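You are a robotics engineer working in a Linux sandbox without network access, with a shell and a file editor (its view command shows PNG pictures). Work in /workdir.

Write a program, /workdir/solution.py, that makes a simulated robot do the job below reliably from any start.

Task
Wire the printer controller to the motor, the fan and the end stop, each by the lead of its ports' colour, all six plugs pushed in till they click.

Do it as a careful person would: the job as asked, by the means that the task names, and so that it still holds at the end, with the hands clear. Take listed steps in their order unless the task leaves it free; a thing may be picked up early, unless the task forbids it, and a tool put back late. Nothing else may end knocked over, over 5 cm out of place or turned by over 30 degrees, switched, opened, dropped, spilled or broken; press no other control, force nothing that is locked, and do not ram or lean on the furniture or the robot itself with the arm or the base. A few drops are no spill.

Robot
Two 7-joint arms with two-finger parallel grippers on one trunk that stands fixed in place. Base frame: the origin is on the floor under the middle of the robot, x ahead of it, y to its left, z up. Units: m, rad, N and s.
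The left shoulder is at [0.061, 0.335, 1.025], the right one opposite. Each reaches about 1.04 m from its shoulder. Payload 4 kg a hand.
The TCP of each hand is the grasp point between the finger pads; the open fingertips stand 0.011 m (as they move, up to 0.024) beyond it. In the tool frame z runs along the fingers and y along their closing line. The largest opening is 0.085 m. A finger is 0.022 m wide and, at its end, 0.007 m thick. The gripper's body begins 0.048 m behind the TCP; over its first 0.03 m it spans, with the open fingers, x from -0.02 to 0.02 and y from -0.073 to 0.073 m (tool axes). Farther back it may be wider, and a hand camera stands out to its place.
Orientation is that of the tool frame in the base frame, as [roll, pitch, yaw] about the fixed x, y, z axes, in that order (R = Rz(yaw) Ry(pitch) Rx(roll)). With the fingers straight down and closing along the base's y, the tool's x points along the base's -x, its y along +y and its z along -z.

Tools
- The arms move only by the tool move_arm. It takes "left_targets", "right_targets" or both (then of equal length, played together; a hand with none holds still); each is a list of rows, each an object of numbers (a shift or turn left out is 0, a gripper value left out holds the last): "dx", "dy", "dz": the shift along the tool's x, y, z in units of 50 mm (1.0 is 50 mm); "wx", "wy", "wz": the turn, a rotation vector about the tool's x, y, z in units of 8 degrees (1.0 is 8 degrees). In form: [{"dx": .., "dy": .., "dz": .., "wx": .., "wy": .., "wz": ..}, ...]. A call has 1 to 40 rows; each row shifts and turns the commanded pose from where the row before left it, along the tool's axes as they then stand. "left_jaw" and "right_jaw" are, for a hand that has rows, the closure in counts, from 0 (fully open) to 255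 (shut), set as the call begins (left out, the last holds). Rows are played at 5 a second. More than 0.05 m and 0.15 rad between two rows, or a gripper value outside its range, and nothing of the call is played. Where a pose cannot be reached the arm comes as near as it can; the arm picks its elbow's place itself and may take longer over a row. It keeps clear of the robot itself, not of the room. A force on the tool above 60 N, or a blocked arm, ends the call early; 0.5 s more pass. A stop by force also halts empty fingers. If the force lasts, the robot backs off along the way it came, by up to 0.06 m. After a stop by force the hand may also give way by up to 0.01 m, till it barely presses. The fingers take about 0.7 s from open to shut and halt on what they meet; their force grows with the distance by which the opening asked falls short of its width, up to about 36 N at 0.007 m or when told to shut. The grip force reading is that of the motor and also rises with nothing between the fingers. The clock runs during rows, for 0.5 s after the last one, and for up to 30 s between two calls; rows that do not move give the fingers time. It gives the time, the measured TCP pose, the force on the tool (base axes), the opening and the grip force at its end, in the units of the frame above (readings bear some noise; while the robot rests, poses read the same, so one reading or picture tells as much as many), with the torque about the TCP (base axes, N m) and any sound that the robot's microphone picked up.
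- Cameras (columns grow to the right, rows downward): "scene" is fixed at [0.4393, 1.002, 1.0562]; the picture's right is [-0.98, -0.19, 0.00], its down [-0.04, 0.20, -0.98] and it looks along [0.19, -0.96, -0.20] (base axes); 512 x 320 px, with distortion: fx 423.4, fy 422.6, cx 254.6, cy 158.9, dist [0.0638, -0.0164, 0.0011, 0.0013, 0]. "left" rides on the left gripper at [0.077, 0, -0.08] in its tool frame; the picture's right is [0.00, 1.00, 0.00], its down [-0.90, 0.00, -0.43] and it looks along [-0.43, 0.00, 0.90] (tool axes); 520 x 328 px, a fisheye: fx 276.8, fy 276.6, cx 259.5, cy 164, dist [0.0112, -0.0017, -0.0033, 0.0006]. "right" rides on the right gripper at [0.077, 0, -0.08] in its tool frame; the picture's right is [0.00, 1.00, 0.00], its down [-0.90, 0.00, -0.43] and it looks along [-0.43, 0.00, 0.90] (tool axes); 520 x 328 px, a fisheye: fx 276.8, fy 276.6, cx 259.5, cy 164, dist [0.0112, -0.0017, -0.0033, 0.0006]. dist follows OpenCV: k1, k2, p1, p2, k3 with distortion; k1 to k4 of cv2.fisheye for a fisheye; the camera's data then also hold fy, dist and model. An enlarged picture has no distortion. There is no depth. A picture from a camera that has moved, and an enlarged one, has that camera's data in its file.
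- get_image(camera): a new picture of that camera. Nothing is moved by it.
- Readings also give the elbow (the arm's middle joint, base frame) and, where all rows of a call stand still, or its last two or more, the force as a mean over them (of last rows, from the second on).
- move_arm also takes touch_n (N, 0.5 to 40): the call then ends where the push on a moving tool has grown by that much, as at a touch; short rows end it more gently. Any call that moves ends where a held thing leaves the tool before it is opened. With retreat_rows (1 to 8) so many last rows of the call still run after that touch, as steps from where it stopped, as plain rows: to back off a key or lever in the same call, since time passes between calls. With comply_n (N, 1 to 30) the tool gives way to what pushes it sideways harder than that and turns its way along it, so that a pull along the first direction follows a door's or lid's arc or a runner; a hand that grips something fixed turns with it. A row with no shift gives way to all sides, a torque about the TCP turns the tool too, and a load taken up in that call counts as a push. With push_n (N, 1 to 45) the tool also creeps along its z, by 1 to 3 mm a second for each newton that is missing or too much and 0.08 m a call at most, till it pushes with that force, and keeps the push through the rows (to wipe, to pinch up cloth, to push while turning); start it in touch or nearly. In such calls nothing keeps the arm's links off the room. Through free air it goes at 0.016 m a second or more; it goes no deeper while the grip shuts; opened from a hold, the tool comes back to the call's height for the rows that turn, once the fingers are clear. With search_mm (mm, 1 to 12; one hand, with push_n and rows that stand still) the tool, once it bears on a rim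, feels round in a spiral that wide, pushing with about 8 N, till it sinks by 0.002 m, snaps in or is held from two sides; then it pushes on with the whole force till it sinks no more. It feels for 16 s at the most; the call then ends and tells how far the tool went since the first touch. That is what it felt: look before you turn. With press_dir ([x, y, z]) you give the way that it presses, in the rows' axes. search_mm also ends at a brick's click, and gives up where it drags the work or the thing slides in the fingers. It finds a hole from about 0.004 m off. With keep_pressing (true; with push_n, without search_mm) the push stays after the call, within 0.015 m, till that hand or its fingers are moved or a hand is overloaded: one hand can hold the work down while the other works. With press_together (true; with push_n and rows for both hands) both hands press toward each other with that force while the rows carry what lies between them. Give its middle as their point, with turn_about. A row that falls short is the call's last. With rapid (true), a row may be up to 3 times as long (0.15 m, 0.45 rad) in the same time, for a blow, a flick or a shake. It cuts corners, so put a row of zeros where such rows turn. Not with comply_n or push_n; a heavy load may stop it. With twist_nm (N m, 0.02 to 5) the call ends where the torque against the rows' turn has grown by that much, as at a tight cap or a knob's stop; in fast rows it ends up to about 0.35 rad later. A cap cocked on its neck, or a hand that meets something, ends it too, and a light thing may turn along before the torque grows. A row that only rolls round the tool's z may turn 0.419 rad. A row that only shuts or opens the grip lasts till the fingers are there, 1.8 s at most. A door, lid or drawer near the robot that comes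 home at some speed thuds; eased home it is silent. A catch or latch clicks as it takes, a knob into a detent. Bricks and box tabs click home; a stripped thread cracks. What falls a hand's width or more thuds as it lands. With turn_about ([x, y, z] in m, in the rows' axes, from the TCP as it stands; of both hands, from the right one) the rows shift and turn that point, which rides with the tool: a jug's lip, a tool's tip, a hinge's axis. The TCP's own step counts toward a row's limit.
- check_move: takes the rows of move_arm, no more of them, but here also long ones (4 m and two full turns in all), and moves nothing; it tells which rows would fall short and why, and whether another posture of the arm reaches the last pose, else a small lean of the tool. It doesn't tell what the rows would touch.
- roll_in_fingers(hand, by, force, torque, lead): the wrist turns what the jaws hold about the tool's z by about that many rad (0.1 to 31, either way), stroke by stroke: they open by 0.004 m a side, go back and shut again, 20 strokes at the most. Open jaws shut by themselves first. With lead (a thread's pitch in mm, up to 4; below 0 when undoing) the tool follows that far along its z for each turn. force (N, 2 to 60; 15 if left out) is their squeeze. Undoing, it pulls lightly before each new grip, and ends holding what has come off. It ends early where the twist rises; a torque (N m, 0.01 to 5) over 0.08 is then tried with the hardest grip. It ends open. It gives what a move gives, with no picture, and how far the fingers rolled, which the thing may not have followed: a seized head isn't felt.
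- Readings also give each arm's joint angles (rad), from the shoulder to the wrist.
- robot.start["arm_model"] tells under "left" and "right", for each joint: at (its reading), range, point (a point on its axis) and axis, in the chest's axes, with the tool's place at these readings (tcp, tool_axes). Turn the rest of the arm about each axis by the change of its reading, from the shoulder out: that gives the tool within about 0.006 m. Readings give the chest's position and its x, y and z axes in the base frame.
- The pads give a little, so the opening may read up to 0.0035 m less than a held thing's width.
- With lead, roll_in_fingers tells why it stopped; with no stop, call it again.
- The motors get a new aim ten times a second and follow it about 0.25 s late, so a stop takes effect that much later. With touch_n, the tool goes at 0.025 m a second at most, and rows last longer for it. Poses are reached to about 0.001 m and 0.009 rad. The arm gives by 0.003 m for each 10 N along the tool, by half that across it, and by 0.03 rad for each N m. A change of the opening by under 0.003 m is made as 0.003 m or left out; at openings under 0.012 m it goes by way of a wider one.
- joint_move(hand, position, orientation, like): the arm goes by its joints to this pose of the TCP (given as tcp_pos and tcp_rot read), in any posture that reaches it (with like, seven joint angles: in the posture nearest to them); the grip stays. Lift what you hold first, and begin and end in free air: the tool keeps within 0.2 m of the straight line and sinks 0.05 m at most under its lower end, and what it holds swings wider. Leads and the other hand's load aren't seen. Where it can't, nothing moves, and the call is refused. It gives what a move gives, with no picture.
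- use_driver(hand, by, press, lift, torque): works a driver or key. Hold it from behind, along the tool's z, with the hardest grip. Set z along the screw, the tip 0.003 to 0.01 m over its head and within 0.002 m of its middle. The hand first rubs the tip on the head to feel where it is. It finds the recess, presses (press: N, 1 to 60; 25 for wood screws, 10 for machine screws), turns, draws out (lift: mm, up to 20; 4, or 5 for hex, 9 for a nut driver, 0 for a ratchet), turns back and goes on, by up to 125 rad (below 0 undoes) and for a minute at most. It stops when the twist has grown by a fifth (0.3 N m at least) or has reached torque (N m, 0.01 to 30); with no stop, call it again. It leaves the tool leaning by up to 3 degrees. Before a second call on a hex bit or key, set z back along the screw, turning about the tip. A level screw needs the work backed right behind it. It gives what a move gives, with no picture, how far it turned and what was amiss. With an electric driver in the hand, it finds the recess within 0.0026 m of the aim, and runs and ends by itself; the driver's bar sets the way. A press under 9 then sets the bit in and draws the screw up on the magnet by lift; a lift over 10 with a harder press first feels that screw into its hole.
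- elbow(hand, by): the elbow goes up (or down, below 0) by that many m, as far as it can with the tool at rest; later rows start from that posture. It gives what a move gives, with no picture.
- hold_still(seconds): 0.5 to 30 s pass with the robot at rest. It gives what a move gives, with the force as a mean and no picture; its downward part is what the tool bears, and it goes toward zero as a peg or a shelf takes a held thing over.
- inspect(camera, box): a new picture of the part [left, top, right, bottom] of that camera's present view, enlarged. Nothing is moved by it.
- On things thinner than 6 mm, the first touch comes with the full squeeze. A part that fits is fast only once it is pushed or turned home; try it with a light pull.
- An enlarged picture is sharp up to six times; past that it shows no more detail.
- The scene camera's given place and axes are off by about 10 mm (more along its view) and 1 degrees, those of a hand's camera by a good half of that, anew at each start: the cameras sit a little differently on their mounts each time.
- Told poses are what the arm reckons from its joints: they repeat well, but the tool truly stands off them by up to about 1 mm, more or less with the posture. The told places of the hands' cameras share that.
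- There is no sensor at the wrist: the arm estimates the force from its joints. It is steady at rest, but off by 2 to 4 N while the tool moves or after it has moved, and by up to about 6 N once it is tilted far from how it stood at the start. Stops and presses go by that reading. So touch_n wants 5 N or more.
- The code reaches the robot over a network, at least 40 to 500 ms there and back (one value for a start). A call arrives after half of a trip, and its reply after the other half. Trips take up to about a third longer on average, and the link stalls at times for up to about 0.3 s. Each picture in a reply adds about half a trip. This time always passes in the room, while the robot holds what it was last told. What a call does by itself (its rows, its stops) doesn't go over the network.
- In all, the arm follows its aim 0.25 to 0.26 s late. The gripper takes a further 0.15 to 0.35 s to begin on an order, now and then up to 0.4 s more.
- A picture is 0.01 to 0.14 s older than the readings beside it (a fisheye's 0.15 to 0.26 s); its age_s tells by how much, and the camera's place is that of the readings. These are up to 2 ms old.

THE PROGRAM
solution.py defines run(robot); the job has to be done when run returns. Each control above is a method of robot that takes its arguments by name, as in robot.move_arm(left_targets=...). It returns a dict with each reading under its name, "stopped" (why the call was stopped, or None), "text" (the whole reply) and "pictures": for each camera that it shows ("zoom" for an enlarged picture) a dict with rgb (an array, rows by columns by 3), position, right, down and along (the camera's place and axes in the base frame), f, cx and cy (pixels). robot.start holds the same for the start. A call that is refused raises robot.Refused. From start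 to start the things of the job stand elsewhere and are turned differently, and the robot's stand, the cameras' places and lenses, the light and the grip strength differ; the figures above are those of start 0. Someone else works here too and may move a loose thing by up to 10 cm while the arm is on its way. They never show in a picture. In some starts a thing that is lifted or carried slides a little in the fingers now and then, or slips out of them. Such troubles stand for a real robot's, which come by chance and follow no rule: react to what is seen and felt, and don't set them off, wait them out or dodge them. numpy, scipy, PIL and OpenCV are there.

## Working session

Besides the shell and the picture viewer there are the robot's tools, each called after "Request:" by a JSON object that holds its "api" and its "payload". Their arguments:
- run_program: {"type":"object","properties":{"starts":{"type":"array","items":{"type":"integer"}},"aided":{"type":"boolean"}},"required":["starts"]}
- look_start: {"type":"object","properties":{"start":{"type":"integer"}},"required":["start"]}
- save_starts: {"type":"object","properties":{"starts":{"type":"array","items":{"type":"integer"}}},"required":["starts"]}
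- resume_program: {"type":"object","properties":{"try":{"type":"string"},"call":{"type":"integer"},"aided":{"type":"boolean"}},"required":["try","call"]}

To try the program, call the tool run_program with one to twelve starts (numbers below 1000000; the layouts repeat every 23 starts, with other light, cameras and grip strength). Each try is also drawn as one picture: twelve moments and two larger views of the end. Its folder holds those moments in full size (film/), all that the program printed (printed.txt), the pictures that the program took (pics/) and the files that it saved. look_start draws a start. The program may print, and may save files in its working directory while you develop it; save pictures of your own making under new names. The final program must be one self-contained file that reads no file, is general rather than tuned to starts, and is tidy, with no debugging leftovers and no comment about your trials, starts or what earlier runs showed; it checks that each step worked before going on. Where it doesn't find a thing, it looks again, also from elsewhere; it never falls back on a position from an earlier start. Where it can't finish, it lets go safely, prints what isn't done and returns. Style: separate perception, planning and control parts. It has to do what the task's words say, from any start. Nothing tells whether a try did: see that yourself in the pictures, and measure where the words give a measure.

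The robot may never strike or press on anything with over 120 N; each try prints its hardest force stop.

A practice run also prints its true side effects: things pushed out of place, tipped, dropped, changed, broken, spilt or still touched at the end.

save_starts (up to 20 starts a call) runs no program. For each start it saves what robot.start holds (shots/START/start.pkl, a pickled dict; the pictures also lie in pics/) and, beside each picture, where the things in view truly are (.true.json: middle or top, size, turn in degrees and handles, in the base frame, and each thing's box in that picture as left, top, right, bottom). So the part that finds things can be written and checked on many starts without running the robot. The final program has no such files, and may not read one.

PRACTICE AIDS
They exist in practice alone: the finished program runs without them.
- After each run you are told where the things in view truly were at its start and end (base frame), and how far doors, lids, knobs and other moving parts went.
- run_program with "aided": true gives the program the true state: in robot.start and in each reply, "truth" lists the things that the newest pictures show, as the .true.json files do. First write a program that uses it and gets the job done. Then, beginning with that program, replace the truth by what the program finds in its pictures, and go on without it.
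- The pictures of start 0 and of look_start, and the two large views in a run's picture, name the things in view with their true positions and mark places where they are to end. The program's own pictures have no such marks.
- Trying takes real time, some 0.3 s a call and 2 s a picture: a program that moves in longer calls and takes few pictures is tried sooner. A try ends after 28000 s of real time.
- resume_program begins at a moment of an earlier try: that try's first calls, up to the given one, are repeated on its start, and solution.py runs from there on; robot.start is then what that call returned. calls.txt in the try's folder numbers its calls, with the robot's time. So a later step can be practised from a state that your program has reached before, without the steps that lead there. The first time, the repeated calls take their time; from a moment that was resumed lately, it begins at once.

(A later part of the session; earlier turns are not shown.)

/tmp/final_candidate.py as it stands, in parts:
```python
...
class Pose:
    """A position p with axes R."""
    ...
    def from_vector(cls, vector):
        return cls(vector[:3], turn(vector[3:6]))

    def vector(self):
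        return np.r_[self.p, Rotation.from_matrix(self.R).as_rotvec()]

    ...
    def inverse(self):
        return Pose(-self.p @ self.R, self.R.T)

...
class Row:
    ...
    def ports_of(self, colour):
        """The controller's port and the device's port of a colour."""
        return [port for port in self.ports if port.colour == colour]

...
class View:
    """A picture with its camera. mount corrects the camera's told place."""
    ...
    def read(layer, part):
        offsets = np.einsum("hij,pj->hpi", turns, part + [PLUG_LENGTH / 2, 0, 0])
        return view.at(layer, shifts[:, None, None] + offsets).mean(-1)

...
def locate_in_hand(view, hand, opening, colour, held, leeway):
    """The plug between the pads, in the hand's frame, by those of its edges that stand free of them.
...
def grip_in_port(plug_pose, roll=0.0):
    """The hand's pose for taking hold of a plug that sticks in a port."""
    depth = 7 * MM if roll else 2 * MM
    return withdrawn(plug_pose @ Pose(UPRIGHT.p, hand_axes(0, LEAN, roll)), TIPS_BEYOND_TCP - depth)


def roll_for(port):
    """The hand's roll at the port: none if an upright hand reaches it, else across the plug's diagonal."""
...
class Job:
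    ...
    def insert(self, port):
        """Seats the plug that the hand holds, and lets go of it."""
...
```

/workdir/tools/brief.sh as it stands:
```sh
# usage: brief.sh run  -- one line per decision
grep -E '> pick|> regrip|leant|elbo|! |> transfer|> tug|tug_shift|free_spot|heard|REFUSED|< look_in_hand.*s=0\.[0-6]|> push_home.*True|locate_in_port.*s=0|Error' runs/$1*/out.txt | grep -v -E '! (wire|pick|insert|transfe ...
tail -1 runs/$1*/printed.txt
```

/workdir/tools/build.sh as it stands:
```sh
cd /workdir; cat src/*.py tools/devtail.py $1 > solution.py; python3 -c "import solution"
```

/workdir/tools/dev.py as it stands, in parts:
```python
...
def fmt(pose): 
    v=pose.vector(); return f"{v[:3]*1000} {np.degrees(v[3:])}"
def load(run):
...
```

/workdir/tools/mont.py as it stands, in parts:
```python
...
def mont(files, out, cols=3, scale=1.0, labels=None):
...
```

Request:
{"api": "run_program", "payload": {"starts": [46012,46013,46014,46015,46016,46017,46018,46019,46020,46021,46022]}}

```text
start 46012: the program ran to its end; ended at 620 s after 291 calls; force stops 0; side effects: none; picture: runs/036_start46012/film.png
truly, at the start (base frame, m): blue lead middle [0.603, 0.35, 0.744]; blue plug middle [0.644, 0.448, 0.746], turned -54.0 degrees; blue plug middle [0.717, 0.358, 0.745], turned -60.0 degrees; red lead middle [0.594, 0.344, 0.743]; red plug middle [0.686, 0.397, 0.745], turned -87.0 degrees; red plug middle [0.691, 0.298, 0.745], turned -86.0 degrees; yellow lead middle [0.624, 0.066, 0.743]; yellow plug middle [0.703, 0.142, 0.745], turned -76.0 degrees; yellow plug middle [0.73, 0.036, 0.745], turned -76.0 degrees; two way terminal block middle [0.558, -0.2, 0.75], turned -82.0 degrees; red stepper driver middle [0.638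, -0.05, 0.751], turned -94.0 degrees; purple stepper driver middle [0.638, -0.105, 0.751], turned -78.0 degrees; four way terminal block middle [0.558, -0.26, 0.75], turned -96.0 degrees; purple stepper driver middle [0.698, -0.05, 0.751], turned -99.0 degrees; purple stepper driver middle [0.698, -0.105, 0.751], turned -84.0 degrees; finned heat sink middle [0.558, -0.335, 0.748], turned -85.0 degrees
truly, at the end (base frame, m): blue lead middle [0.656, 0.352, 0.76]; blue plug middle [0.736, 0.44, 0.774], turned -89.0 degrees; blue plug middle [0.736, 0.33, 0.774], turned -90.0 degrees; red lead middle [0.651, 0.223, 0.756]; red plug middle [0.736, 0.28, 0.774], turned -90.0 degrees; red plug middle [0.736, 0.14, 0.774], turned -91.0 degrees; yellow lead middle [0.647, 0.145, 0.756]; yellow plug middle [0.736, 0.23, 0.774], turned -90.0 degrees; yellow plug middle [0.736, 0.065, 0.774], turned -90.0 degrees; red stepper driver middle [0.638, -0.05, 0.751], turned -94.0 degrees; finned heat sink middle [0.558, -0.335, 0.748], turned -85.0 degrees; purple stepper driver middle [0.698, -0.05, 0.751], turned -99.0 degrees; four way terminal block middle [0.558, -0.26, 0.75], turned -96.0 degrees
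Setback: the red plug did not stay between the fingers.
Setback: the yellow plug was not found on a close look.
Setback: the yellow plug was not found on a close look.
Done: all six plugs clicked and are seen to be home.

start 46013: the program ran to its end; ended at 710 s after 296 calls; force stops 0; side effects: none; picture: runs/036_start46013/film.png
truly, at the start (base frame, m): blue lead middle [0.419, 0.178, 0.743]; blue plug middle [0.407, 0.284, 0.745], turned -22.0 degrees; blue plug middle [0.5, 0.247, 0.745], turned -22.0 degrees; red lead middle [0.666, 0.105, 0.743]; red plug middle [0.585, 0.175, 0.745], turned 21.0 degrees; red plug middle [0.679, 0.211, 0.745], turned 21.0 degrees; yellow lead middle [0.836, 0.117, 0.743]; yellow plug middle [0.769, 0.205, 0.745], turned 7.0 degrees; yellow plug middle [0.879, 0.219, 0.745], turned 7.0 degrees
truly, at the end (base frame, m): blue lead middle [0.513, 0.144, 0.756]; blue plug middle [0.46, 0.236, 0.774], turned 0.0 degrees; blue plug middle [0.57, 0.236, 0.774], turned 0.0 degrees; red lead middle [0.686, 0.146, 0.756]; red plug middle [0.62, 0.236, 0.774], turned 1.0 degrees; red plug middle [0.76, 0.236, 0.773], turned -2.0 degrees; yellow lead middle [0.753, 0.147, 0.757]; yellow plug middle [0.67, 0.236, 0.774], turned 0.0 degrees; yellow plug middle [0.835, 0.236, 0.774], turned 0.0 degrees; red stepper driver middle [0.95, 0.138, 0.751], turned -4.0 degrees
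Done: all six plugs clicked and are seen to be home.

start 46014: the program ran to its end; ended at 487 s after 222 calls; force stops 0; side effects: none; picture: runs/036_start46014/film.png
truly, at the start (base frame, m): blue lead middle [0.604, 0.504, 0.743]; blue plug middle [0.706, 0.535, 0.745], turned -101.0 degrees; blue plug middle [0.687, 0.437, 0.745], turned -101.0 degrees; red lead middle [0.585, 0.247, 0.743]; red plug middle [0.66, 0.322, 0.745], turned -73.0 degrees; red plug middle [0.689, 0.226, 0.745], turned -73.0 degrees; yellow lead middle [0.618, 0.093, 0.743]; yellow plug middle [0.727, 0.111, 0.745], turned -111.0 degrees; yellow plug middle [0.688, 0.008, 0.745], turned -111.0 degrees; two way terminal block middle [0.558, -0.2, 0.75], turned -82.0 degrees; red stepper driver middle [0.638, -0.05, 0.751], turned -94.0 degrees; purple stepper driver middle [0.638, -0.105, 0.751], turned -78.0 degrees; four way terminal block middle [0.558, -0.26, 0.75], turned -96.0 degrees; purple stepper driver middle [0.698, -0.05, 0.751], turned -99.0 degrees; purple stepper driver middle [0.698, -0.105, 0.751], turned -84.0 degrees
truly, at the end (base frame, m): blue lead middle [0.645, 0.385, 0.757]; blue plug middle [0.737, 0.44, 0.774], turned -90.0 degrees; blue plug middle [0.736, 0.33, 0.774], turned -90.0 degrees; red lead middle [0.646, 0.21, 0.757]; red plug middle [0.737, 0.28, 0.774], turned -90.0 degrees; red plug middle [0.736, 0.14, 0.774], turned -90.0 degrees; yellow lead middle [0.647, 0.147, 0.759]; yellow plug middle [0.736, 0.229, 0.774], turned -90.0 degrees; yellow plug middle [0.737, 0.065, 0.774], turned -90.0 degrees; red stepper driver middle [0.638, -0.05, 0.751], turned -94.0 degrees; finned heat sink middle [0.558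, -0.335, 0.748], turned -85.0 degrees; four way terminal block middle [0.558, -0.26, 0.75], turned -96.0 degrees; purple stepper driver middle [0.698, -0.05, 0.751], turned -99.0 degrees
Done: all six plugs clicked and are seen to be home.

start 46015: the program ran to its end; ended at 603 s after 273 calls; force stops 0; side effects: none; picture: runs/036_start46015/film.png
truly, at the start (base frame, m): blue lead middle [0.531, 0.349, 0.744]; blue plug middle [0.637, 0.368, 0.745], turned -107.0 degrees; blue plug middle [0.606, 0.273, 0.746], turned -108.0 degrees; red lead middle [0.568, 0.274, 0.743]; red plug middle [0.662, 0.325, 0.745], turned -89.0 degrees; red plug middle [0.663, 0.225, 0.745], turned -89.0 degrees; yellow lead middle [0.611, 0.108, 0.743]; yellow plug middle [0.713, 0.148, 0.745], turned -98.0 degrees; yellow plug middle [0.697, 0.04, 0.745], turned -98.0 degrees; finned heat sink middle [0.558, -0.335, 0.748], turned -85.0 degrees; four way terminal block middle [0.558, -0.26, 0.75], turned -96.0 degrees
truly, at the end (base frame, m): blue lead middle [0.645, 0.385, 0.756]; blue plug middle [0.737, 0.44, 0.774], turned -90.0 degrees; blue plug middle [0.736, 0.33, 0.773], turned -90.0 degrees; red lead middle [0.647, 0.21, 0.757]; red plug middle [0.737, 0.28, 0.774], turned -90.0 degrees; red plug middle [0.736, 0.14, 0.773], turned -90.0 degrees; yellow lead middle [0.647, 0.146, 0.757]; yellow plug middle [0.737, 0.23, 0.774], turned -90.0 degrees; yellow plug middle [0.736, 0.065, 0.774], turned -90.0 degrees; red stepper driver middle [0.638, -0.05, 0.751], turned -94.0 degrees; finned heat sink middle [0.558, -0.335, 0.748], turned -85.0 degrees; purple stepper driver middle [0.698, -0.05, 0.751], turned -99.0 degrees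; four way terminal block middle [0.558, -0.26, 0.75], turned -96.0 degrees
Setback: the fingers came down on something.
Setback: the fingers came down on something.
Done: all six plugs clicked and are seen to be home.

start 46016: the program ran to its end; ended at 619 s after 277 calls; force stops 0; side effects: none; picture: runs/036_start46016/film.png
truly, at the start (base frame, m): blue lead middle [0.42, 0.075, 0.743]; blue plug middle [0.435, 0.181, 0.745], turned -36.0 degrees; blue plug middle [0.516, 0.122, 0.745], turned -36.0 degrees; red lead middle [0.671, 0.053, 0.743]; red plug middle [0.611, 0.136, 0.745], turned 12.0 degrees; red plug middle [0.709, 0.158, 0.745], turned 12.0 degrees; yellow lead middle [0.832, 0.027, 0.743]; yellow plug middle [0.732, 0.073, 0.745], turned 35.0 degrees; yellow plug middle [0.822, 0.137, 0.745], turned 35.0 degrees
truly, at the end (base frame, m): blue lead middle [0.514, 0.144, 0.757]; blue plug middle [0.46, 0.236, 0.774], turned 0.0 degrees; blue plug middle [0.57, 0.236, 0.774], turned 0.0 degrees; red lead middle [0.683, 0.146, 0.757]; red plug middle [0.62, 0.236, 0.774], turned 0.0 degrees; red plug middle [0.76, 0.236, 0.774], turned 0.0 degrees; yellow lead middle [0.755, 0.147, 0.757]; yellow plug middle [0.67, 0.236, 0.774], turned 0.0 degrees; yellow plug middle [0.835, 0.236, 0.774], turned -1.0 degrees; red stepper driver middle [0.95, 0.138, 0.751], turned -4.0 degrees; purple stepper driver middle [0.95, 0.198, 0.751], turned -9.0 degrees
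Setback: the yellow plug did not stay between the fingers.
Done: all six plugs clicked and are seen to be home.

start 46017: the program ran to its end; ended at 566 s after 269 calls; force stops 0; side effects: none; picture: runs/036_start46017/film.png
truly, at the start (base frame, m): blue lead middle [0.476, 0.15, 0.744]; blue plug middle [0.443, 0.252, 0.745], turned -11.0 degrees; blue plug middle [0.542, 0.234, 0.746], turned -10.0 degrees; red lead middle [0.553, 0.197, 0.743]; red plug middle [0.551, 0.304, 0.745], turned -27.0 degrees; red plug middle [0.641, 0.258, 0.745], turned -27.0 degrees; yellow lead middle [0.866, 0.253, 0.743]; yellow plug middle [0.781, 0.323, 0.745], turned 20.0 degrees; yellow plug middle [0.884, 0.361, 0.745], turned 21.0 degrees
truly, at the end (base frame, m): blue lead middle [0.535, 0.248, 0.759]; blue plug middle [0.46, 0.336, 0.774], turned 0.0 degrees; blue plug middle [0.571, 0.336, 0.774], turned 1.0 degrees; red lead middle [0.666, 0.253, 0.759]; red plug middle [0.62, 0.336, 0.774], turned -1.0 degrees; red plug middle [0.76, 0.336, 0.774], turned -1.0 degrees; yellow lead middle [0.753, 0.247, 0.757]; yellow plug middle [0.67, 0.336, 0.774], turned 0.0 degrees; yellow plug middle [0.835, 0.336, 0.774], turned -1.0 degrees; red stepper driver middle [0.95, 0.238, 0.751], turned -4.0 degrees; purple stepper driver middle [0.95, 0.298, 0.751], turned -9.0 degrees
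Done: all six plugs clicked and are seen to be home.

start 46018: the program ran to its end; ended at 681 s after 289 calls; force stops 0; side effects: none; picture: runs/036_start46018/film.png
truly, at the start (base frame, m): blue lead middle [0.482, 0.041, 0.744]; blue plug middle [0.41, 0.12, 0.745], turned 18.0 degrees; blue plug middle [0.496, 0.143, 0.745], turned 19.0 degrees; red lead middle [0.588, 0.067, 0.743]; red plug middle [0.557, 0.168, 0.745], turned -11.0 degrees; red plug middle [0.654, 0.151, 0.745], turned -11.0 degrees; yellow lead middle [0.736, 0.116, 0.743]; yellow plug middle [0.748, 0.226, 0.745], turned -36.0 degrees; yellow plug middle [0.836, 0.16, 0.745], turned -36.0 degrees
truly, at the end (base frame, m): blue lead middle [0.515, 0.144, 0.757]; blue plug middle [0.46, 0.236, 0.774], turned 0.0 degrees; blue plug middle [0.57, 0.236, 0.774], turned 0.0 degrees; red lead middle [0.69, 0.147, 0.756]; red plug middle [0.62, 0.236, 0.774], turned 0.0 degrees; red plug middle [0.76, 0.236, 0.773], turned 0.0 degrees; yellow lead middle [0.754, 0.147, 0.756]; yellow plug middle [0.67, 0.236, 0.774], turned 0.0 degrees; yellow plug middle [0.835, 0.236, 0.774], turned 0.0 degrees; red stepper driver middle [0.95, 0.138, 0.751], turned -4.0 degrees
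Done: all six plugs clicked and are seen to be home.

start 46019: the program ran to its end; ended at 551 s after 252 calls; force stops 0; side effects: none; picture: runs/036_start46019/film.png
truly, at the start (base frame, m): blue lead middle [0.465, 0.209, 0.743]; blue plug middle [0.392, 0.288, 0.745], turned 15.0 degrees; blue plug middle [0.489, 0.313, 0.745], turned 15.0 degrees; red lead middle [0.697, 0.248, 0.743]; red plug middle [0.627, 0.329, 0.745], turned 13.0 degrees; red plug middle [0.724, 0.351, 0.745], turned 13.0 degrees; yellow lead middle [0.807, 0.158, 0.743]; yellow plug middle [0.721, 0.227, 0.746], turned 21.0 degrees; yellow plug middle [0.823, 0.267, 0.745], turned 21.0 degrees
truly, at the end (base frame, m): blue lead middle [0.515, 0.244, 0.758]; blue plug middle [0.46, 0.336, 0.774], turned 0.0 degrees; blue plug middle [0.57, 0.336, 0.774], turned 0.0 degrees; red lead middle [0.69, 0.246, 0.757]; red plug middle [0.62, 0.336, 0.774], turned 0.0 degrees; red plug middle [0.76, 0.336, 0.774], turned 0.0 degrees; yellow lead middle [0.752, 0.246, 0.759]; yellow plug middle [0.67, 0.336, 0.774], turned 0.0 degrees; yellow plug middle [0.835, 0.336, 0.774], turned -1.0 degrees; red stepper driver middle [0.95, 0.238, 0.751], turned -4.0 degrees; purple stepper driver middle [0.95, 0.298, 0.751], turned -9.0 degrees
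Done: all six plugs clicked and are seen to be home.

start 46020: the program ran to its end; ended at 514 s after 211 calls; force stops 0; side effects: none; picture: runs/036_start46020/film.png
truly, at the start (base frame, m): blue lead middle [0.615, 0.424, 0.743]; blue plug middle [0.71, 0.474, 0.745], turned -90.0 degrees; blue plug middle [0.709, 0.374, 0.745], turned -90.0 degrees; red lead middle [0.563, 0.364, 0.744]; red plug middle [0.66, 0.409, 0.745], turned -93.0 degrees; red plug middle [0.654, 0.309, 0.745], turned -93.0 degrees; yellow lead middle [0.578, 0.0, 0.743]; yellow plug middle [0.626, 0.099, 0.745], turned -56.0 degrees; yellow plug middle [0.687, 0.007, 0.745], turned -56.0 degrees; two way terminal block middle [0.558, -0.2, 0.75], turned -82.0 degrees; red stepper driver middle [0.638, -0.05, 0.751], turned -94.0 degrees; purple stepper driver middle [0.638, -0.105, 0.751], turned -78.0 degrees; four way terminal block middle [0.558, -0.26, 0.75], turned -96.0 degrees; purple stepper driver middle [0.698, -0.05, 0.751], turned -99.0 degrees; purple stepper driver middle [0.698, -0.105, 0.751], turned -84.0 degrees; finned heat sink middle [0.558, -0.335, 0.748], turned -85.0 degrees
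truly, at the end (base frame, m): blue lead middle [0.645, 0.384, 0.757]; blue plug middle [0.737, 0.44, 0.774], turned -90.0 degrees; blue plug middle [0.737, 0.33, 0.774], turned -90.0 degrees; red lead middle [0.646, 0.21, 0.757]; red plug middle [0.737, 0.28, 0.774], turned -90.0 degrees; red plug middle [0.736, 0.14, 0.774], turned -90.0 degrees; yellow lead middle [0.647, 0.148, 0.759]; yellow plug middle [0.737, 0.23, 0.774], turned -90.0 degrees; yellow plug middle [0.736, 0.065, 0.774], turned -90.0 degrees; red stepper driver middle [0.638, -0.05, 0.751], turned -94.0 degrees; finned heat sink middle [0.558, -0.335, 0.748], turned -85.0 degrees; four way terminal block middle [0.558, -0.26, 0.75], turned -96.0 degrees; purple stepper driver middle [0.698, -0.05, 0.751], turned -99.0 degrees
Done: all six plugs clicked and are seen to be home.

start 46021: the program ran to its end; ended at 712 s after 297 calls; force stops 0; side effects: none; picture: runs/036_start46021/film.png
truly, at the start (base frame, m): blue lead middle [0.441, 0.169, 0.743]; blue plug middle [0.408, 0.27, 0.745], turned -9.0 degrees; blue plug middle [0.506, 0.254, 0.745], turned -9.0 degrees; red lead middle [0.682, 0.12, 0.743]; red plug middle [0.592, 0.178, 0.745], turned 29.0 degrees; red plug middle [0.679, 0.227, 0.745], turned 29.0 degrees; yellow lead middle [0.822, 0.1, 0.743]; yellow plug middle [0.772, 0.198, 0.745], turned -3.0 degrees; yellow plug middle [0.882, 0.192, 0.745], turned -3.0 degrees
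truly, at the end (base frame, m): blue lead middle [0.514, 0.144, 0.757]; blue plug middle [0.46, 0.236, 0.774], turned 0.0 degrees; blue plug middle [0.57, 0.236, 0.774], turned 0.0 degrees; red lead middle [0.69, 0.146, 0.757]; red plug middle [0.62, 0.236, 0.774], turned 0.0 degrees; red plug middle [0.76, 0.236, 0.774], turned 1.0 degrees; yellow lead middle [0.756, 0.147, 0.759]; yellow plug middle [0.67, 0.236, 0.774], turned 0.0 degrees; yellow plug middle [0.835, 0.236, 0.774], turned -1.0 degrees; red stepper driver middle [0.95, 0.138, 0.751], turned -4.0 degrees
Done: all six plugs clicked and are seen to be home.

start 46022: the program ran to its end; ended at 1243 s after 539 calls; force stops 0; side effects: none; picture: runs/036_start46022/film.png
truly, at the start (base frame, m): blue lead middle [0.401, 0.189, 0.743]; blue plug middle [0.401, 0.296, 0.745], turned -28.0 degrees; blue plug middle [0.489, 0.248, 0.745], turned -28.0 degrees; red lead middle [0.597, 0.162, 0.743]; red plug middle [0.536, 0.25, 0.745], turned 7.0 degrees; red plug middle [0.636, 0.262, 0.745], turned 7.0 degrees; yellow lead middle [0.793, 0.103, 0.743]; yellow plug middle [0.747, 0.203, 0.745], turned -5.0 degrees; yellow plug middle [0.856, 0.193, 0.745], turned -5.0 degrees
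truly, at the end (base frame, m): blue lead middle [0.515, 0.194, 0.756]; blue plug middle [0.46, 0.286, 0.774], turned 0.0 degrees; blue plug middle [0.57, 0.286, 0.773], turned 0.0 degrees; red lead middle [0.69, 0.196, 0.757]; red plug middle [0.62, 0.286, 0.774], turned 0.0 degrees; red plug middle [0.76, 0.286, 0.774], turned 0.0 degrees; yellow lead middle [0.752, 0.196, 0.758]; yellow plug middle [0.67, 0.286, 0.774], turned 1.0 degrees; yellow plug middle [0.835, 0.286, 0.774], turned -1.0 degrees; red stepper driver middle [0.95, 0.188, 0.751], turned -4.0 degrees; purple stepper driver middle [0.95, 0.248, 0.751], turned -9.0 degrees
Setback: the yellow plug slid too far in the fingers.
Setback: the yellow plug was not seen well between the fingers.
Setback: the yellow plug was not seen well between the fingers.
Setback: the red plug slipped in the fingers.
Setback: the hand was stopped on its way.
Done: all six plugs clicked and are seen to be home.
```

View /workdir/runs/036_start46022/film.png

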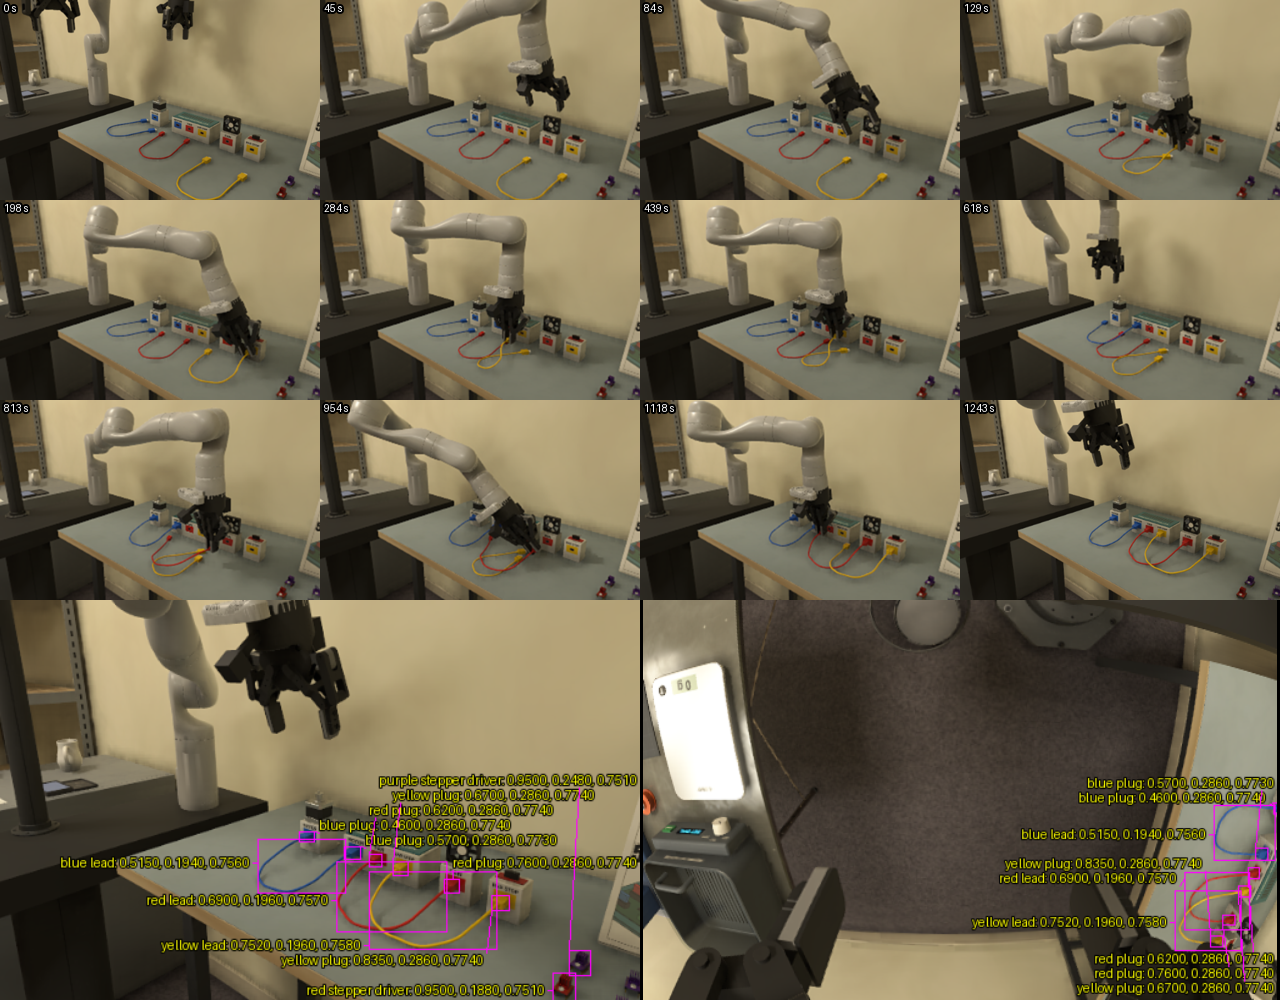

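```bash
cd /workdir; ls runs/036_start46022/pics | grep -c png; ls runs/036_start46022/pics | grep png | head -8; grep -v -E "move_arm|inspect|elbow" runs/036_start46022/calls.txt | head; cat runs/036_start46022/pics/$(ls runs/036_start46022/pics | grep json | sed -n 30p) | head -c 900; cat tools/mont.py
```

```text
118
000_left.png
000_right.png
000_scene.png
014_left.png
016_zoom.png
019_zoom.png
021_zoom.png
024_zoom.png
4 8.3 s joint_move
7 24.2 s joint_move
10 31.1 s get_image
53 112.4 s get_image
95 226.4 s get_image
156 374.1 s get_image
217 524.7 s get_image
{"position": [0.7883, 0.22, 0.9959], "right": [-0.982, 0.0013, -0.1889], "down": [-0.0784, 0.9068, 0.4142], "along": [0.1718, 0.4215, -0.8904], "f": 1557.9, "cx": 262.7, "cy": 548.1, "age_s": 0.184}import sys, cv2, numpy as np
def mont(files, out, cols=3, scale=1.0, labels=None):
    ims=[]
    for i,f in enumerate(files):
        im=cv2.imread(f) if isinstance(f,str) else f
        im=cv2.resize(im,None,fx=scale,fy=scale,interpolation=cv2.INTER_CUBIC if scale>1 else cv2.INTER_AREA)
        lab=labels[i] if labels else (f[-28:] if isinstance(f,str) else '')
        cv2.putText(im,lab,(3,14),cv2.FONT_HERSHEY_SIMPLEX,0.45,(0,255,255),1,cv2.LINE_AA)
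        ims.append(im)
    h=max(i.shape[0] for i in ims); w=max(i.shape[1] for i in ims)
    rows=(len(ims)+cols-1)//cols
    M=np.zeros((rows*h,cols*w,3),np.uint8)
    for k,im in enumerate(ims):
        r,c=divmod(k,cols); M[r*h:r*h+im.shape[0],c*w:c*w+im.shape[1]]=im
    cv2.imwrite(out,M)
if __name__=='__main__':
    mont(sys.argv[4:],sys.argv[1],int(sys.argv[2]),float(sys.argv[3]))
```

```bash
cd /workdir; python3 - <<'E'
import glob,json,sys,cv2
sys.path.insert(0,'tools')
from mont import mont
fs=[]
for f in sorted(glob.glob('runs/036_start46022/pics/*_zoom.json')):
    j=json.load(open(f)); 
    if j['position'][2]<0.9 and abs(j['along'][0])>0.3 and j['position'][0]>0.62: fs.append(f[:-5]+'.png')
print([f[-12:-9] for f in fs])
ims=[cv2.resize(cv2.imread(f),(330,400),interpolation=cv2.INTER_AREA) for f in fs]
mont(ims[:15],'view/a.png',5,1.0,[f[-12:-9] for f in fs])
E
```

```text
['104', '118', '174', '241', '362', '459', '506', '529']
```

View /workdir/view/a.png

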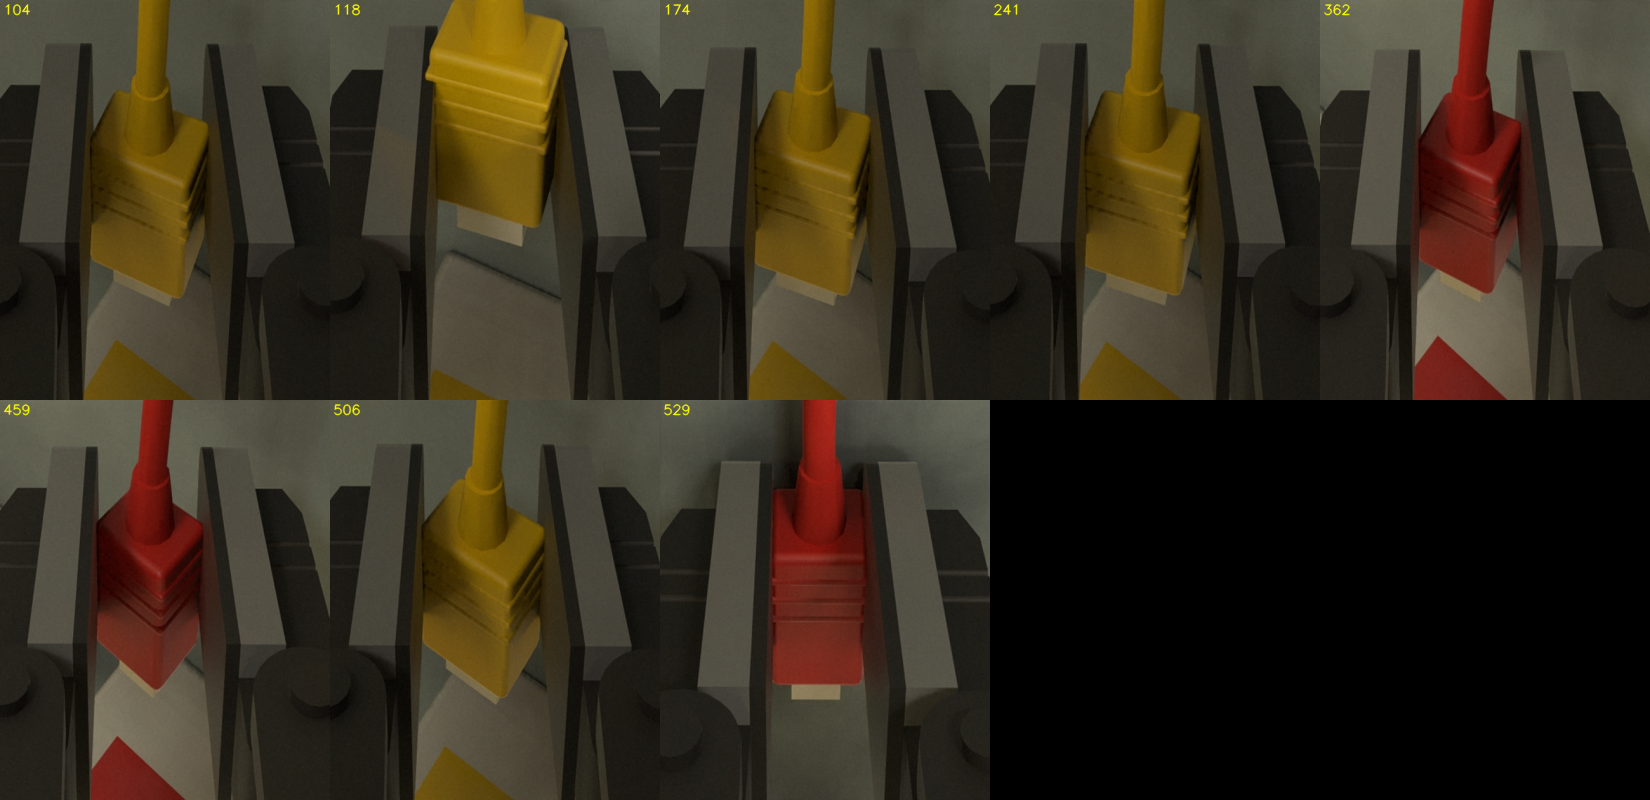

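```bash
cd /workdir; sh tools/build.sh
```

```text
(no output)
```

Request:
{"api": "run_program", "payload": {"starts": [46022]}}

```text
start 46022: the program ran to its end; ended at 853 s after 373 calls; force stops 0; side effects: none; picture: runs/037_start46022/film.png
truly, at the start (base frame, m): blue lead middle [0.401, 0.189, 0.743]; blue plug middle [0.401, 0.296, 0.745], turned -28.0 degrees; blue plug middle [0.489, 0.248, 0.745], turned -28.0 degrees; red lead middle [0.597, 0.162, 0.743]; red plug middle [0.536, 0.25, 0.745], turned 7.0 degrees; red plug middle [0.636, 0.262, 0.745], turned 7.0 degrees; yellow lead middle [0.793, 0.103, 0.743]; yellow plug middle [0.747, 0.203, 0.745], turned -5.0 degrees; yellow plug middle [0.856, 0.193, 0.745], turned -5.0 degrees
truly, at the end (base frame, m): blue lead middle [0.514, 0.194, 0.757]; blue plug middle [0.46, 0.286, 0.774], turned 0.0 degrees; blue plug middle [0.57, 0.286, 0.774], turned 0.0 degrees; red lead middle [0.69, 0.196, 0.758]; red plug middle [0.62, 0.286, 0.774], turned 0.0 degrees; red plug middle [0.76, 0.286, 0.774], turned 0.0 degrees; yellow lead middle [0.753, 0.197, 0.756]; yellow plug middle [0.67, 0.286, 0.774], turned 0.0 degrees; yellow plug middle [0.835, 0.286, 0.774], turned -1.0 degrees; red stepper driver middle [0.95, 0.188, 0.751], turned -4.0 degrees; purple stepper driver middle [0.95, 0.248, 0.751], turned -9.0 degrees
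Setback: the red plug slid too far in the fingers.
Setback: the red plug was not seen well between the fingers.
Done: all six plugs clicked and are seen to be home.
```

```bash
cd /workdir; cp /tmp/final_candidate.py solution.py; sh tools/brief.sh 037_start46022 170 | grep -v -E 'elbo|locate_in|free_spot' | tail -60; ls tools
```

```text
> pick( (yellow <[858.64 202. 743.5 ] [ 0. 0. 85.]> s=0.89) (back 16.5 lean 0 roll -17 gap 2.5 h 0) cost 3.81 stretch 0.714
> regrip( )
#68 t149 T21 <[671.2 275. 794.5] [180. 10.8 -90.5]> F [-0.3, -10.2, 1.3] o 15.6 heard: snap
> transfer( controller/yellow end stop/yellow )
#78 t173 T40 <[661.5 250.6 785.9] [-145.4 10. -83.4]> F [-0.2, 0.5, -0.7] o 18.8 heard: pop
#87 t200 move 8 {'push_n': 29, 'press_dir': [-0.99, 0.01, 0.15]} <[827.2 278. 787.5] [-145.3 6.3 -86.6]> F [1.0, -27.3, 1.8] o 18.8 heard: snap
> pick( (red <[635.59 270.98 743.5 ] [ 0. -0. 96.3]> s=0.91) (back 16.5 lean 12 roll 0 gap 5.0 h 1) cost 0.00 stretch 0.604
#115 t257 move 8 {'push_n': 29, 'press_dir': [-0.98, 0.01, 0.18]} <[621.3 275.3 795.7] [-180. 9.6 -91. ]> F [-0.4, -29.8, 0.3] o 13.2 heard: snap
> transfer( controller/red fan/red )
#124 t280 T40 <[610.9 250.4 784.2] [-139.8 8.8 -82. ]> F [1.7, 1.9, -0.2] o 16.8 heard: pop
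! check_hold Setback('the red plug slid too far in the fingers')
> pick( (red <[608.91 195.88 743.5 ] [-0. 0. 81.2]> s=0.93) (back 16.5 lean 12 roll 0 gap 5.0 h 1) cost 0.00 stretch 0.580
#175 t406 move 8 {'push_n': 29, 'press_dir': [-0.98, 0.01, 0.19]} <[621.3 275.4 795.4] [179.9 10. -91.1]> F [-0.9, -29.2, 1.9] o 13.2 heard: snap stops so far: 1
> transfer( controller/red fan/red )
#184 t428 T40 <[610. 250.7 784.4] [-139.9 9. -82.3]> F [1.0, 1.8, 1.2] o 16.8 heard: pop stops so far: 1
< look_in_hand (red <[-17.49 -2.35 20.81] [-139.9 1.9 180. ]> s=0.14)
! check_hold Setback('the red plug was not seen well between the fingers')
> pick( (red <[636.49 252.25 743.5 ] [ 0. 0. 94.2]> s=0.93) (back 16.5 lean 12 roll 0 gap 5.0 h 1) cost 0.00 stretch 0.607
#235 t549 move 8 {'push_n': 29, 'press_dir': [-0.98, 0.01, 0.19]} <[621. 275.4 795.5] [179.9 10. -91.2]> F [-1.7, -28.8, 1.6] o 13.2 heard: snap stops so far: 3
> transfer( controller/red fan/red )
#244 t572 T40 <[610.7 250.3 783.9] [-139.7 9.5 -82.4]> F [0.2, 1.8, 0.6] o 16.8 heard: pop stops so far: 3
#253 t598 move 8 {'push_n': 29, 'press_dir': [-0.98, 0.01, 0.18]} <[754.5 280.2 786.3] [-149.8 8.4 -86.3]> F [2.4, -25.5, 0.8] o 16.4 heard: snap stops so far: 3
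> pick( (blue <[408.57 304.03 743.5 ] [ 0. -0. 62.]> s=0.97) (back 16.5 lean 12 roll 0 gap 5.0 h 1) cost 0.00 stretch 0.327
#281 t657 T21 <[461.6 274.6 795.3] [-179.9 10.4 -90.4]> F [1.8, -16.2, -0.1] o 18.0 heard: snap stops so far: 3
> pick( (blue <[498.42 262.37 743.5 ] [ -0. -0. 115.1]> s=0.88) (back 16.5 lean 12 roll 0 gap 5.0 h 1) cost 0.00 stretch 0.498
#307 t716 T21 <[571.6 274.7 794.9] [-179.8 11.3 -90.4]> F [0.4, -13.5, 3.4] o 18.0 heard: snap stops so far: 3
> pick( (red <[583.29 263.61 743.5 ] [ 0. -0. 118.1]> s=0.95) (back 16.5 lean 18 roll 0 gap 5.0 h 1) cost 0.26 stretch 0.605
#333 t770 T21 <[621.1 272.3 795.5] [-179.9 17. -90.3]> F [-2.5, -12.8, 3.1] o 12.8 heard: snap stops so far: 3
> pick( (yellow <[721.15 257.62 743.5 ] [-0. -0. 92.7]> s=0.91) (back 16.5 lean 12 roll 0 gap 5.0 h 1) cost 0.00 stretch 0.685
#360 t828 T21 <[671.5 273.7 794.6] [179.9 10.5 -90.4]> F [-0.5, -11.4, -0.6] o 15.6 heard: snap stops so far: 3
Done: all six plugs clicked and are seen to be home.
around.sh
ba0.py
base.py
brief.sh
build.sh
cam.py
cast.py
dev.py
devtail.py
ed.py
exp.py
fing.py
homes.py
inhand.py
kin.py
lay.py
margin.py
margin2.py
meas.py
meas2.py
mk.sh
mont.py
postures.py
presses.py
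pushes.py
resume.py
show.sh
slides.py
swivel.py
t1.py
t10.py
t11.py
t2.py
t3.py
t4.py
t5.py
t6.py
t7.py
t8.py
t9.py
transfers.py
```

```bash
cd /workdir; cat > tools/askew.py <<'E'
exec(open('/workdir/tools/dev.py').read())
import re
def collect():
    out=[]
    for d in sorted(glob.glob('/workdir/runs/0[23]*_start*')):
        if d<'/workdir/runs/028' or not os.path.exists(d+'/out.txt'): continue
        txt=open(d+'/out.txt').read().split('\n'); L=None
        for i,l in enumerate(txt):
            m=re.search(r'> transfer\( controller/(\w+)',l)
            if not m: continue
            j=next((j for j in range(i,min(i+45,len(txt))) if '> look_in_hand' in txt[j]),None)
            if j is None or any('> recover' in t for t in txt[i:j]): continue
            k=int(re.search(r'#(\d+)',txt[j+1])[1])
            L=L or load(os.path.basename(d)); e=L[k]
            target=e['row'].ports_of(m[1])[1]
            held=grip_in_port(target.pose,roll_for(target)).inverse()@target.pose
            res=next((t for t in txt[j:j+22] if '< push_home' in t or '! check_hold' in t),'')
            out.append(dict(name=os.path.basename(d)+f'#{k}',colour=m[1],picture=e['picture'],mount=e['mount'],hand=e['hand'].vector(),opening=e['opening'],held=held.vector(),res=res.strip()[:22]))
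    pickle.dump(out,open('/tmp/askew.pkl','wb'))
if not os.path.exists('/tmp/askew.pkl'): collect()
S=pickle.load(open('/tmp/askew.pkl','rb'))
for s in S:
    s['view']=View(s['picture'],Pose.from_vector(s['mount'])); s['hand']=Pose.from_vector(s['hand']); s['held']=Pose.from_vector(s['held'])
def show(s,p):
    return f"{fmt(s['held'].inverse()@p.pose)} s={p.score:.2f}"
E
python3 - <<'E'
exec(open('tools/askew.py').read())
np.set_printoptions(precision=1)
print(len(S))
for s in S:
    p=locate_in_hand(s['view'],s['hand'],s['opening'],s['colour'],s['held'],(3,1,3,8,8,0.3))
    print(s['name'].replace('_start',' ').ljust(14),s['colour'][0],f"{s['opening']*1000:.1f}",show(s,p),s['res'])
E
```

```text
59
028 316#112    y 18.8 [-0.3  0.2  1.3] [-1.   0.7 -0.5] s=0.93 < push_home True
028 401#79     y 18.8 [0.3 0.5 0.2] [-2.2  1.  -0.7] s=0.91 < push_home True
028 522#99     y 18.8 [ 0.5  0.  -0.4] [-0.9  0.4 -0.3] s=0.99 < push_home True
028 522#146    r 16.8 [0.6 0.4 0.1] [-0.2 -0.1  0.1] s=0.83 < push_home True
030 1013#69    y 18.7 [ 0.  -0.7  0.3] [ 1.8 -0.3  0.2] s=0.90 < push_home True
030 1015#67    y 18.7 [ 1.2  0.7 -1.2] [ 0.  -1.   0.5] s=0.99 < push_home True
030 1017#67    y 18.7 [ 0.5 -0.7 -0.6] [-0.8  0.  -0.1] s=0.79 < push_home True
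030 1017#169   r 16.9 [-1.5  0.3  1.1] [-0.4  1.1 -0.8] s=1.00 < push_home True
030 1020#69    y 18.9 [0.5 0.1 1.1] [ 0.5  0.4 -0.2] s=0.86 < push_home True
030 1020#113   r 12.7 [1.  0.9 1.2] [-38.   10.1  -1.8] s=0.91 ! check_hold Setback('
030 1020#158   r 16.7 [1.4 0.2 1.5] [ 1.2 -3.4  2.9] s=0.73 < push_home True
030 1021#80    y 18.7 [0.4 0.  0.1] [-0.9 -0.3  0.1] s=0.97 < push_home True
030 1021#126   r 16.9 [-1.5  0.6  0.6] [-0.9  0.9 -0.7] s=0.98 < push_home True
030 1022#79    y 18.8 [ 0.9 -0.6  0.7] [-0.7 -0.4  0.2] s=0.98 < push_home False
030 1022#140   y 15.5 [0.7 0.7 3.2] [-31.9  -2.3   1.6] s=0.76 ! check_hold Setback('
030 1022#218   y 18.8 [ 0.3 -0.7  0.6] [-0.4 -0.1  0.1] s=1.00 < push_home True
032 1025#79    y 18.9 [1.4 0.5 0.5] [-0.2 -0.2  0.1] s=0.95 < push_home True
032 1025#168   r 16.7 [ 0.7 -0.4 -0.3] [-0.6 -0.7  0.5] s=1.00 < push_home True
032 1028#101   y 18.8 [0.3 0.1 0.6] [-0.9  0.3 -0.2] s=0.99 < push_home True
032 1028#147   r 16.8 [2.4 0.3 0.8] [ 0.4 -0.5  0.4] s=0.92 < push_home True
032 1029#99    y 18.8 [ 0.6  0.1 -0.3] [-0.6 -0.2  0. ] s=0.85 < push_home True
032 1030#81    y 18.7 [ 1.1 -0.3  0.2] [-1.  -0.6  0.3] s=0.99 < push_home True
032 1030#153   r 16.8 [ 0.  -0.3  0.2] [-0.5 -1.2  1. ] s=1.00 < push_home True
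032 1031#81    y 18.9 [-0.3 -0.3 -0.6] [-0.2  0.5 -0.4] s=0.91 < push_home False
032 1033#128   y 18.9 [ 1.1 -0.   0.9] [ 0.8 -0.3  0.2] s=0.97 < push_home True
032 1033#215   r 16.7 [-0.2 -0.4  0.5] [-0.5  0.5 -0.4] s=0.95 < push_home True
032 1034#82    y 18.8 [-0.1 -0.5 -0.1] [-0.8 -0.1 -0. ] s=1.00 < push_home True
032 1034#128   r 16.8 [ 0.3 -0.6 -0. ] [ 0.1 -0.3  0.3] s=1.00 < push_home True
033 2002#81    y 18.9 [ 1.  -0.6  0.4] [-0.8 -0.   0. ] s=0.84 < push_home True
033 2004#69    y 18.7 [ 0.9 -0.6  0.1] [ 0.9 -0.8  0.5] s=0.95 < push_home True
033 2006#69    y 18.8 [-0.3 -0.1  0.5] [-1.6  0.9 -0.6] s=0.95 < push_home True
033 2006#168   r 16.8 [ 0.9 -0.7 -0.1] [-0.6 -0.7  0.6] s=0.98 < push_home True
033 2009#71    y 18.9 [0.9 0.1 0.4] [ 0.5  0.6 -0.6] s=0.99 < push_home True
033 2009#117   r 16.8 [0.1 0.  0.2] [ 0.2  0.2 -0.2] s=0.82 < push_home True
033 2010#82    y 18.9 [0.9 0.5 0.4] [-0.6 -0.6  0.3] s=0.84 < push_home False
033 2010#142   y 18.5 [0.9 0.4 1. ] [-9.   0.9 -0.7] s=0.66 < push_home True
033 2010#188   r 16.3 [ 0.9  0.3 -0. ] [-11.4  -2.4   1.9] s=0.54 < push_home False
033 2010#243   r 16.6 [1.3 0.  0.2] [-0.4 -0.2  0.2] s=1.00 < push_home True
033 2011#82    y 18.7 [1.  0.2 1.3] [-1.2 -1.   0.6] s=0.99 < push_home True
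034 2010#82    y 18.9 [1.  0.  0.6] [ -2.3 -10.1   6.6] s=0.75 ! check_hold Setback('
034 2010#129   y 18.1 [1.3 0.3 1.2] [-16.7  -0.4   0.1] s=0.67 < push_home False
034 2010#190   y 18.9 [0.6 0.  0.8] [-1.1 -1.   0.6] s=0.71 < push_home True
034 2010#236   r 16.6 [ 0.  -0.2 -0.1] [ 0.8 -1.5  1. ] s=1.00 < push_home True
034 2014#79    y 18.7 [ 0.4 -0.4 -0.2] [-1.  -0.4  0.2] s=0.79 < push_home True
034 2014#168   r 16.8 [-2.2 -0.2  0.4] [-1.   2.2 -1.7] s=1.00 < push_home True
034 2017#82    y 18.9 [1.  0.1 0.6] [-0.7 -0.1 -0. ] s=0.78 < push_home True
034 2017#190   r 16.7 [ 1.  -0.5  0.2] [-0.2 -0.4  0.3] s=0.77 < push_home True
034 2018#99    y 18.9 [ 0.2 -0.6  0.1] [-0.9  0.  -0.1] s=0.95 < push_home True
034 2019#85    y 18.8 [ 0.5 -1.  -0.8] [-2.2  1.5 -1.1] s=1.00 < push_home True
034 2019#157   r 16.8 [-0.3 -0.5 -0.2] [-0.9 -0.2  0.1] s=1.00 < push_home True
034 2020#81    y 18.9 [-2.1  0.8  2.2] [-1.1  3.  -1.8] s=0.85 < push_home True
034 2022#79    y 18.8 [ 1.3 -0.7 -0.1] [ 0.5 -0.7  0.4] s=0.91 < push_home True
034 2022#166   r 16.8 [1.5 0.3 0.8] [ 0.2 -0.4  0.3] s=1.00 < push_home True
034 2023#82    y 18.9 [ 2.5 -0.  -0.1] [-0.3 -1.3  0.7] s=0.95 < push_home True
034 2023#128   r 16.8 [ 0.9 -0.2  0.1] [ 0.5 -0.7  0.6] s=1.00 < push_home True
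037 46022#81   y 18.8 [ 0.8 -0.3  0.4] [-0.  -1.5  0.8] s=0.96 < push_home True
037 46022#127  r 16.8 [0.1 0.2 1. ] [ 0.5  0.3 -0.3] s=1.00 < push_home False
037 46022#187  r 16.8 [ 0.1 -0.1  0.4] [ 0.4 -0.4  0.3] s=1.00 < push_home False
037 46022#247  r 16.4 [0.4 1.6 1.4] [-9.6 -0.   0. ] s=0.86 < push_home True
```

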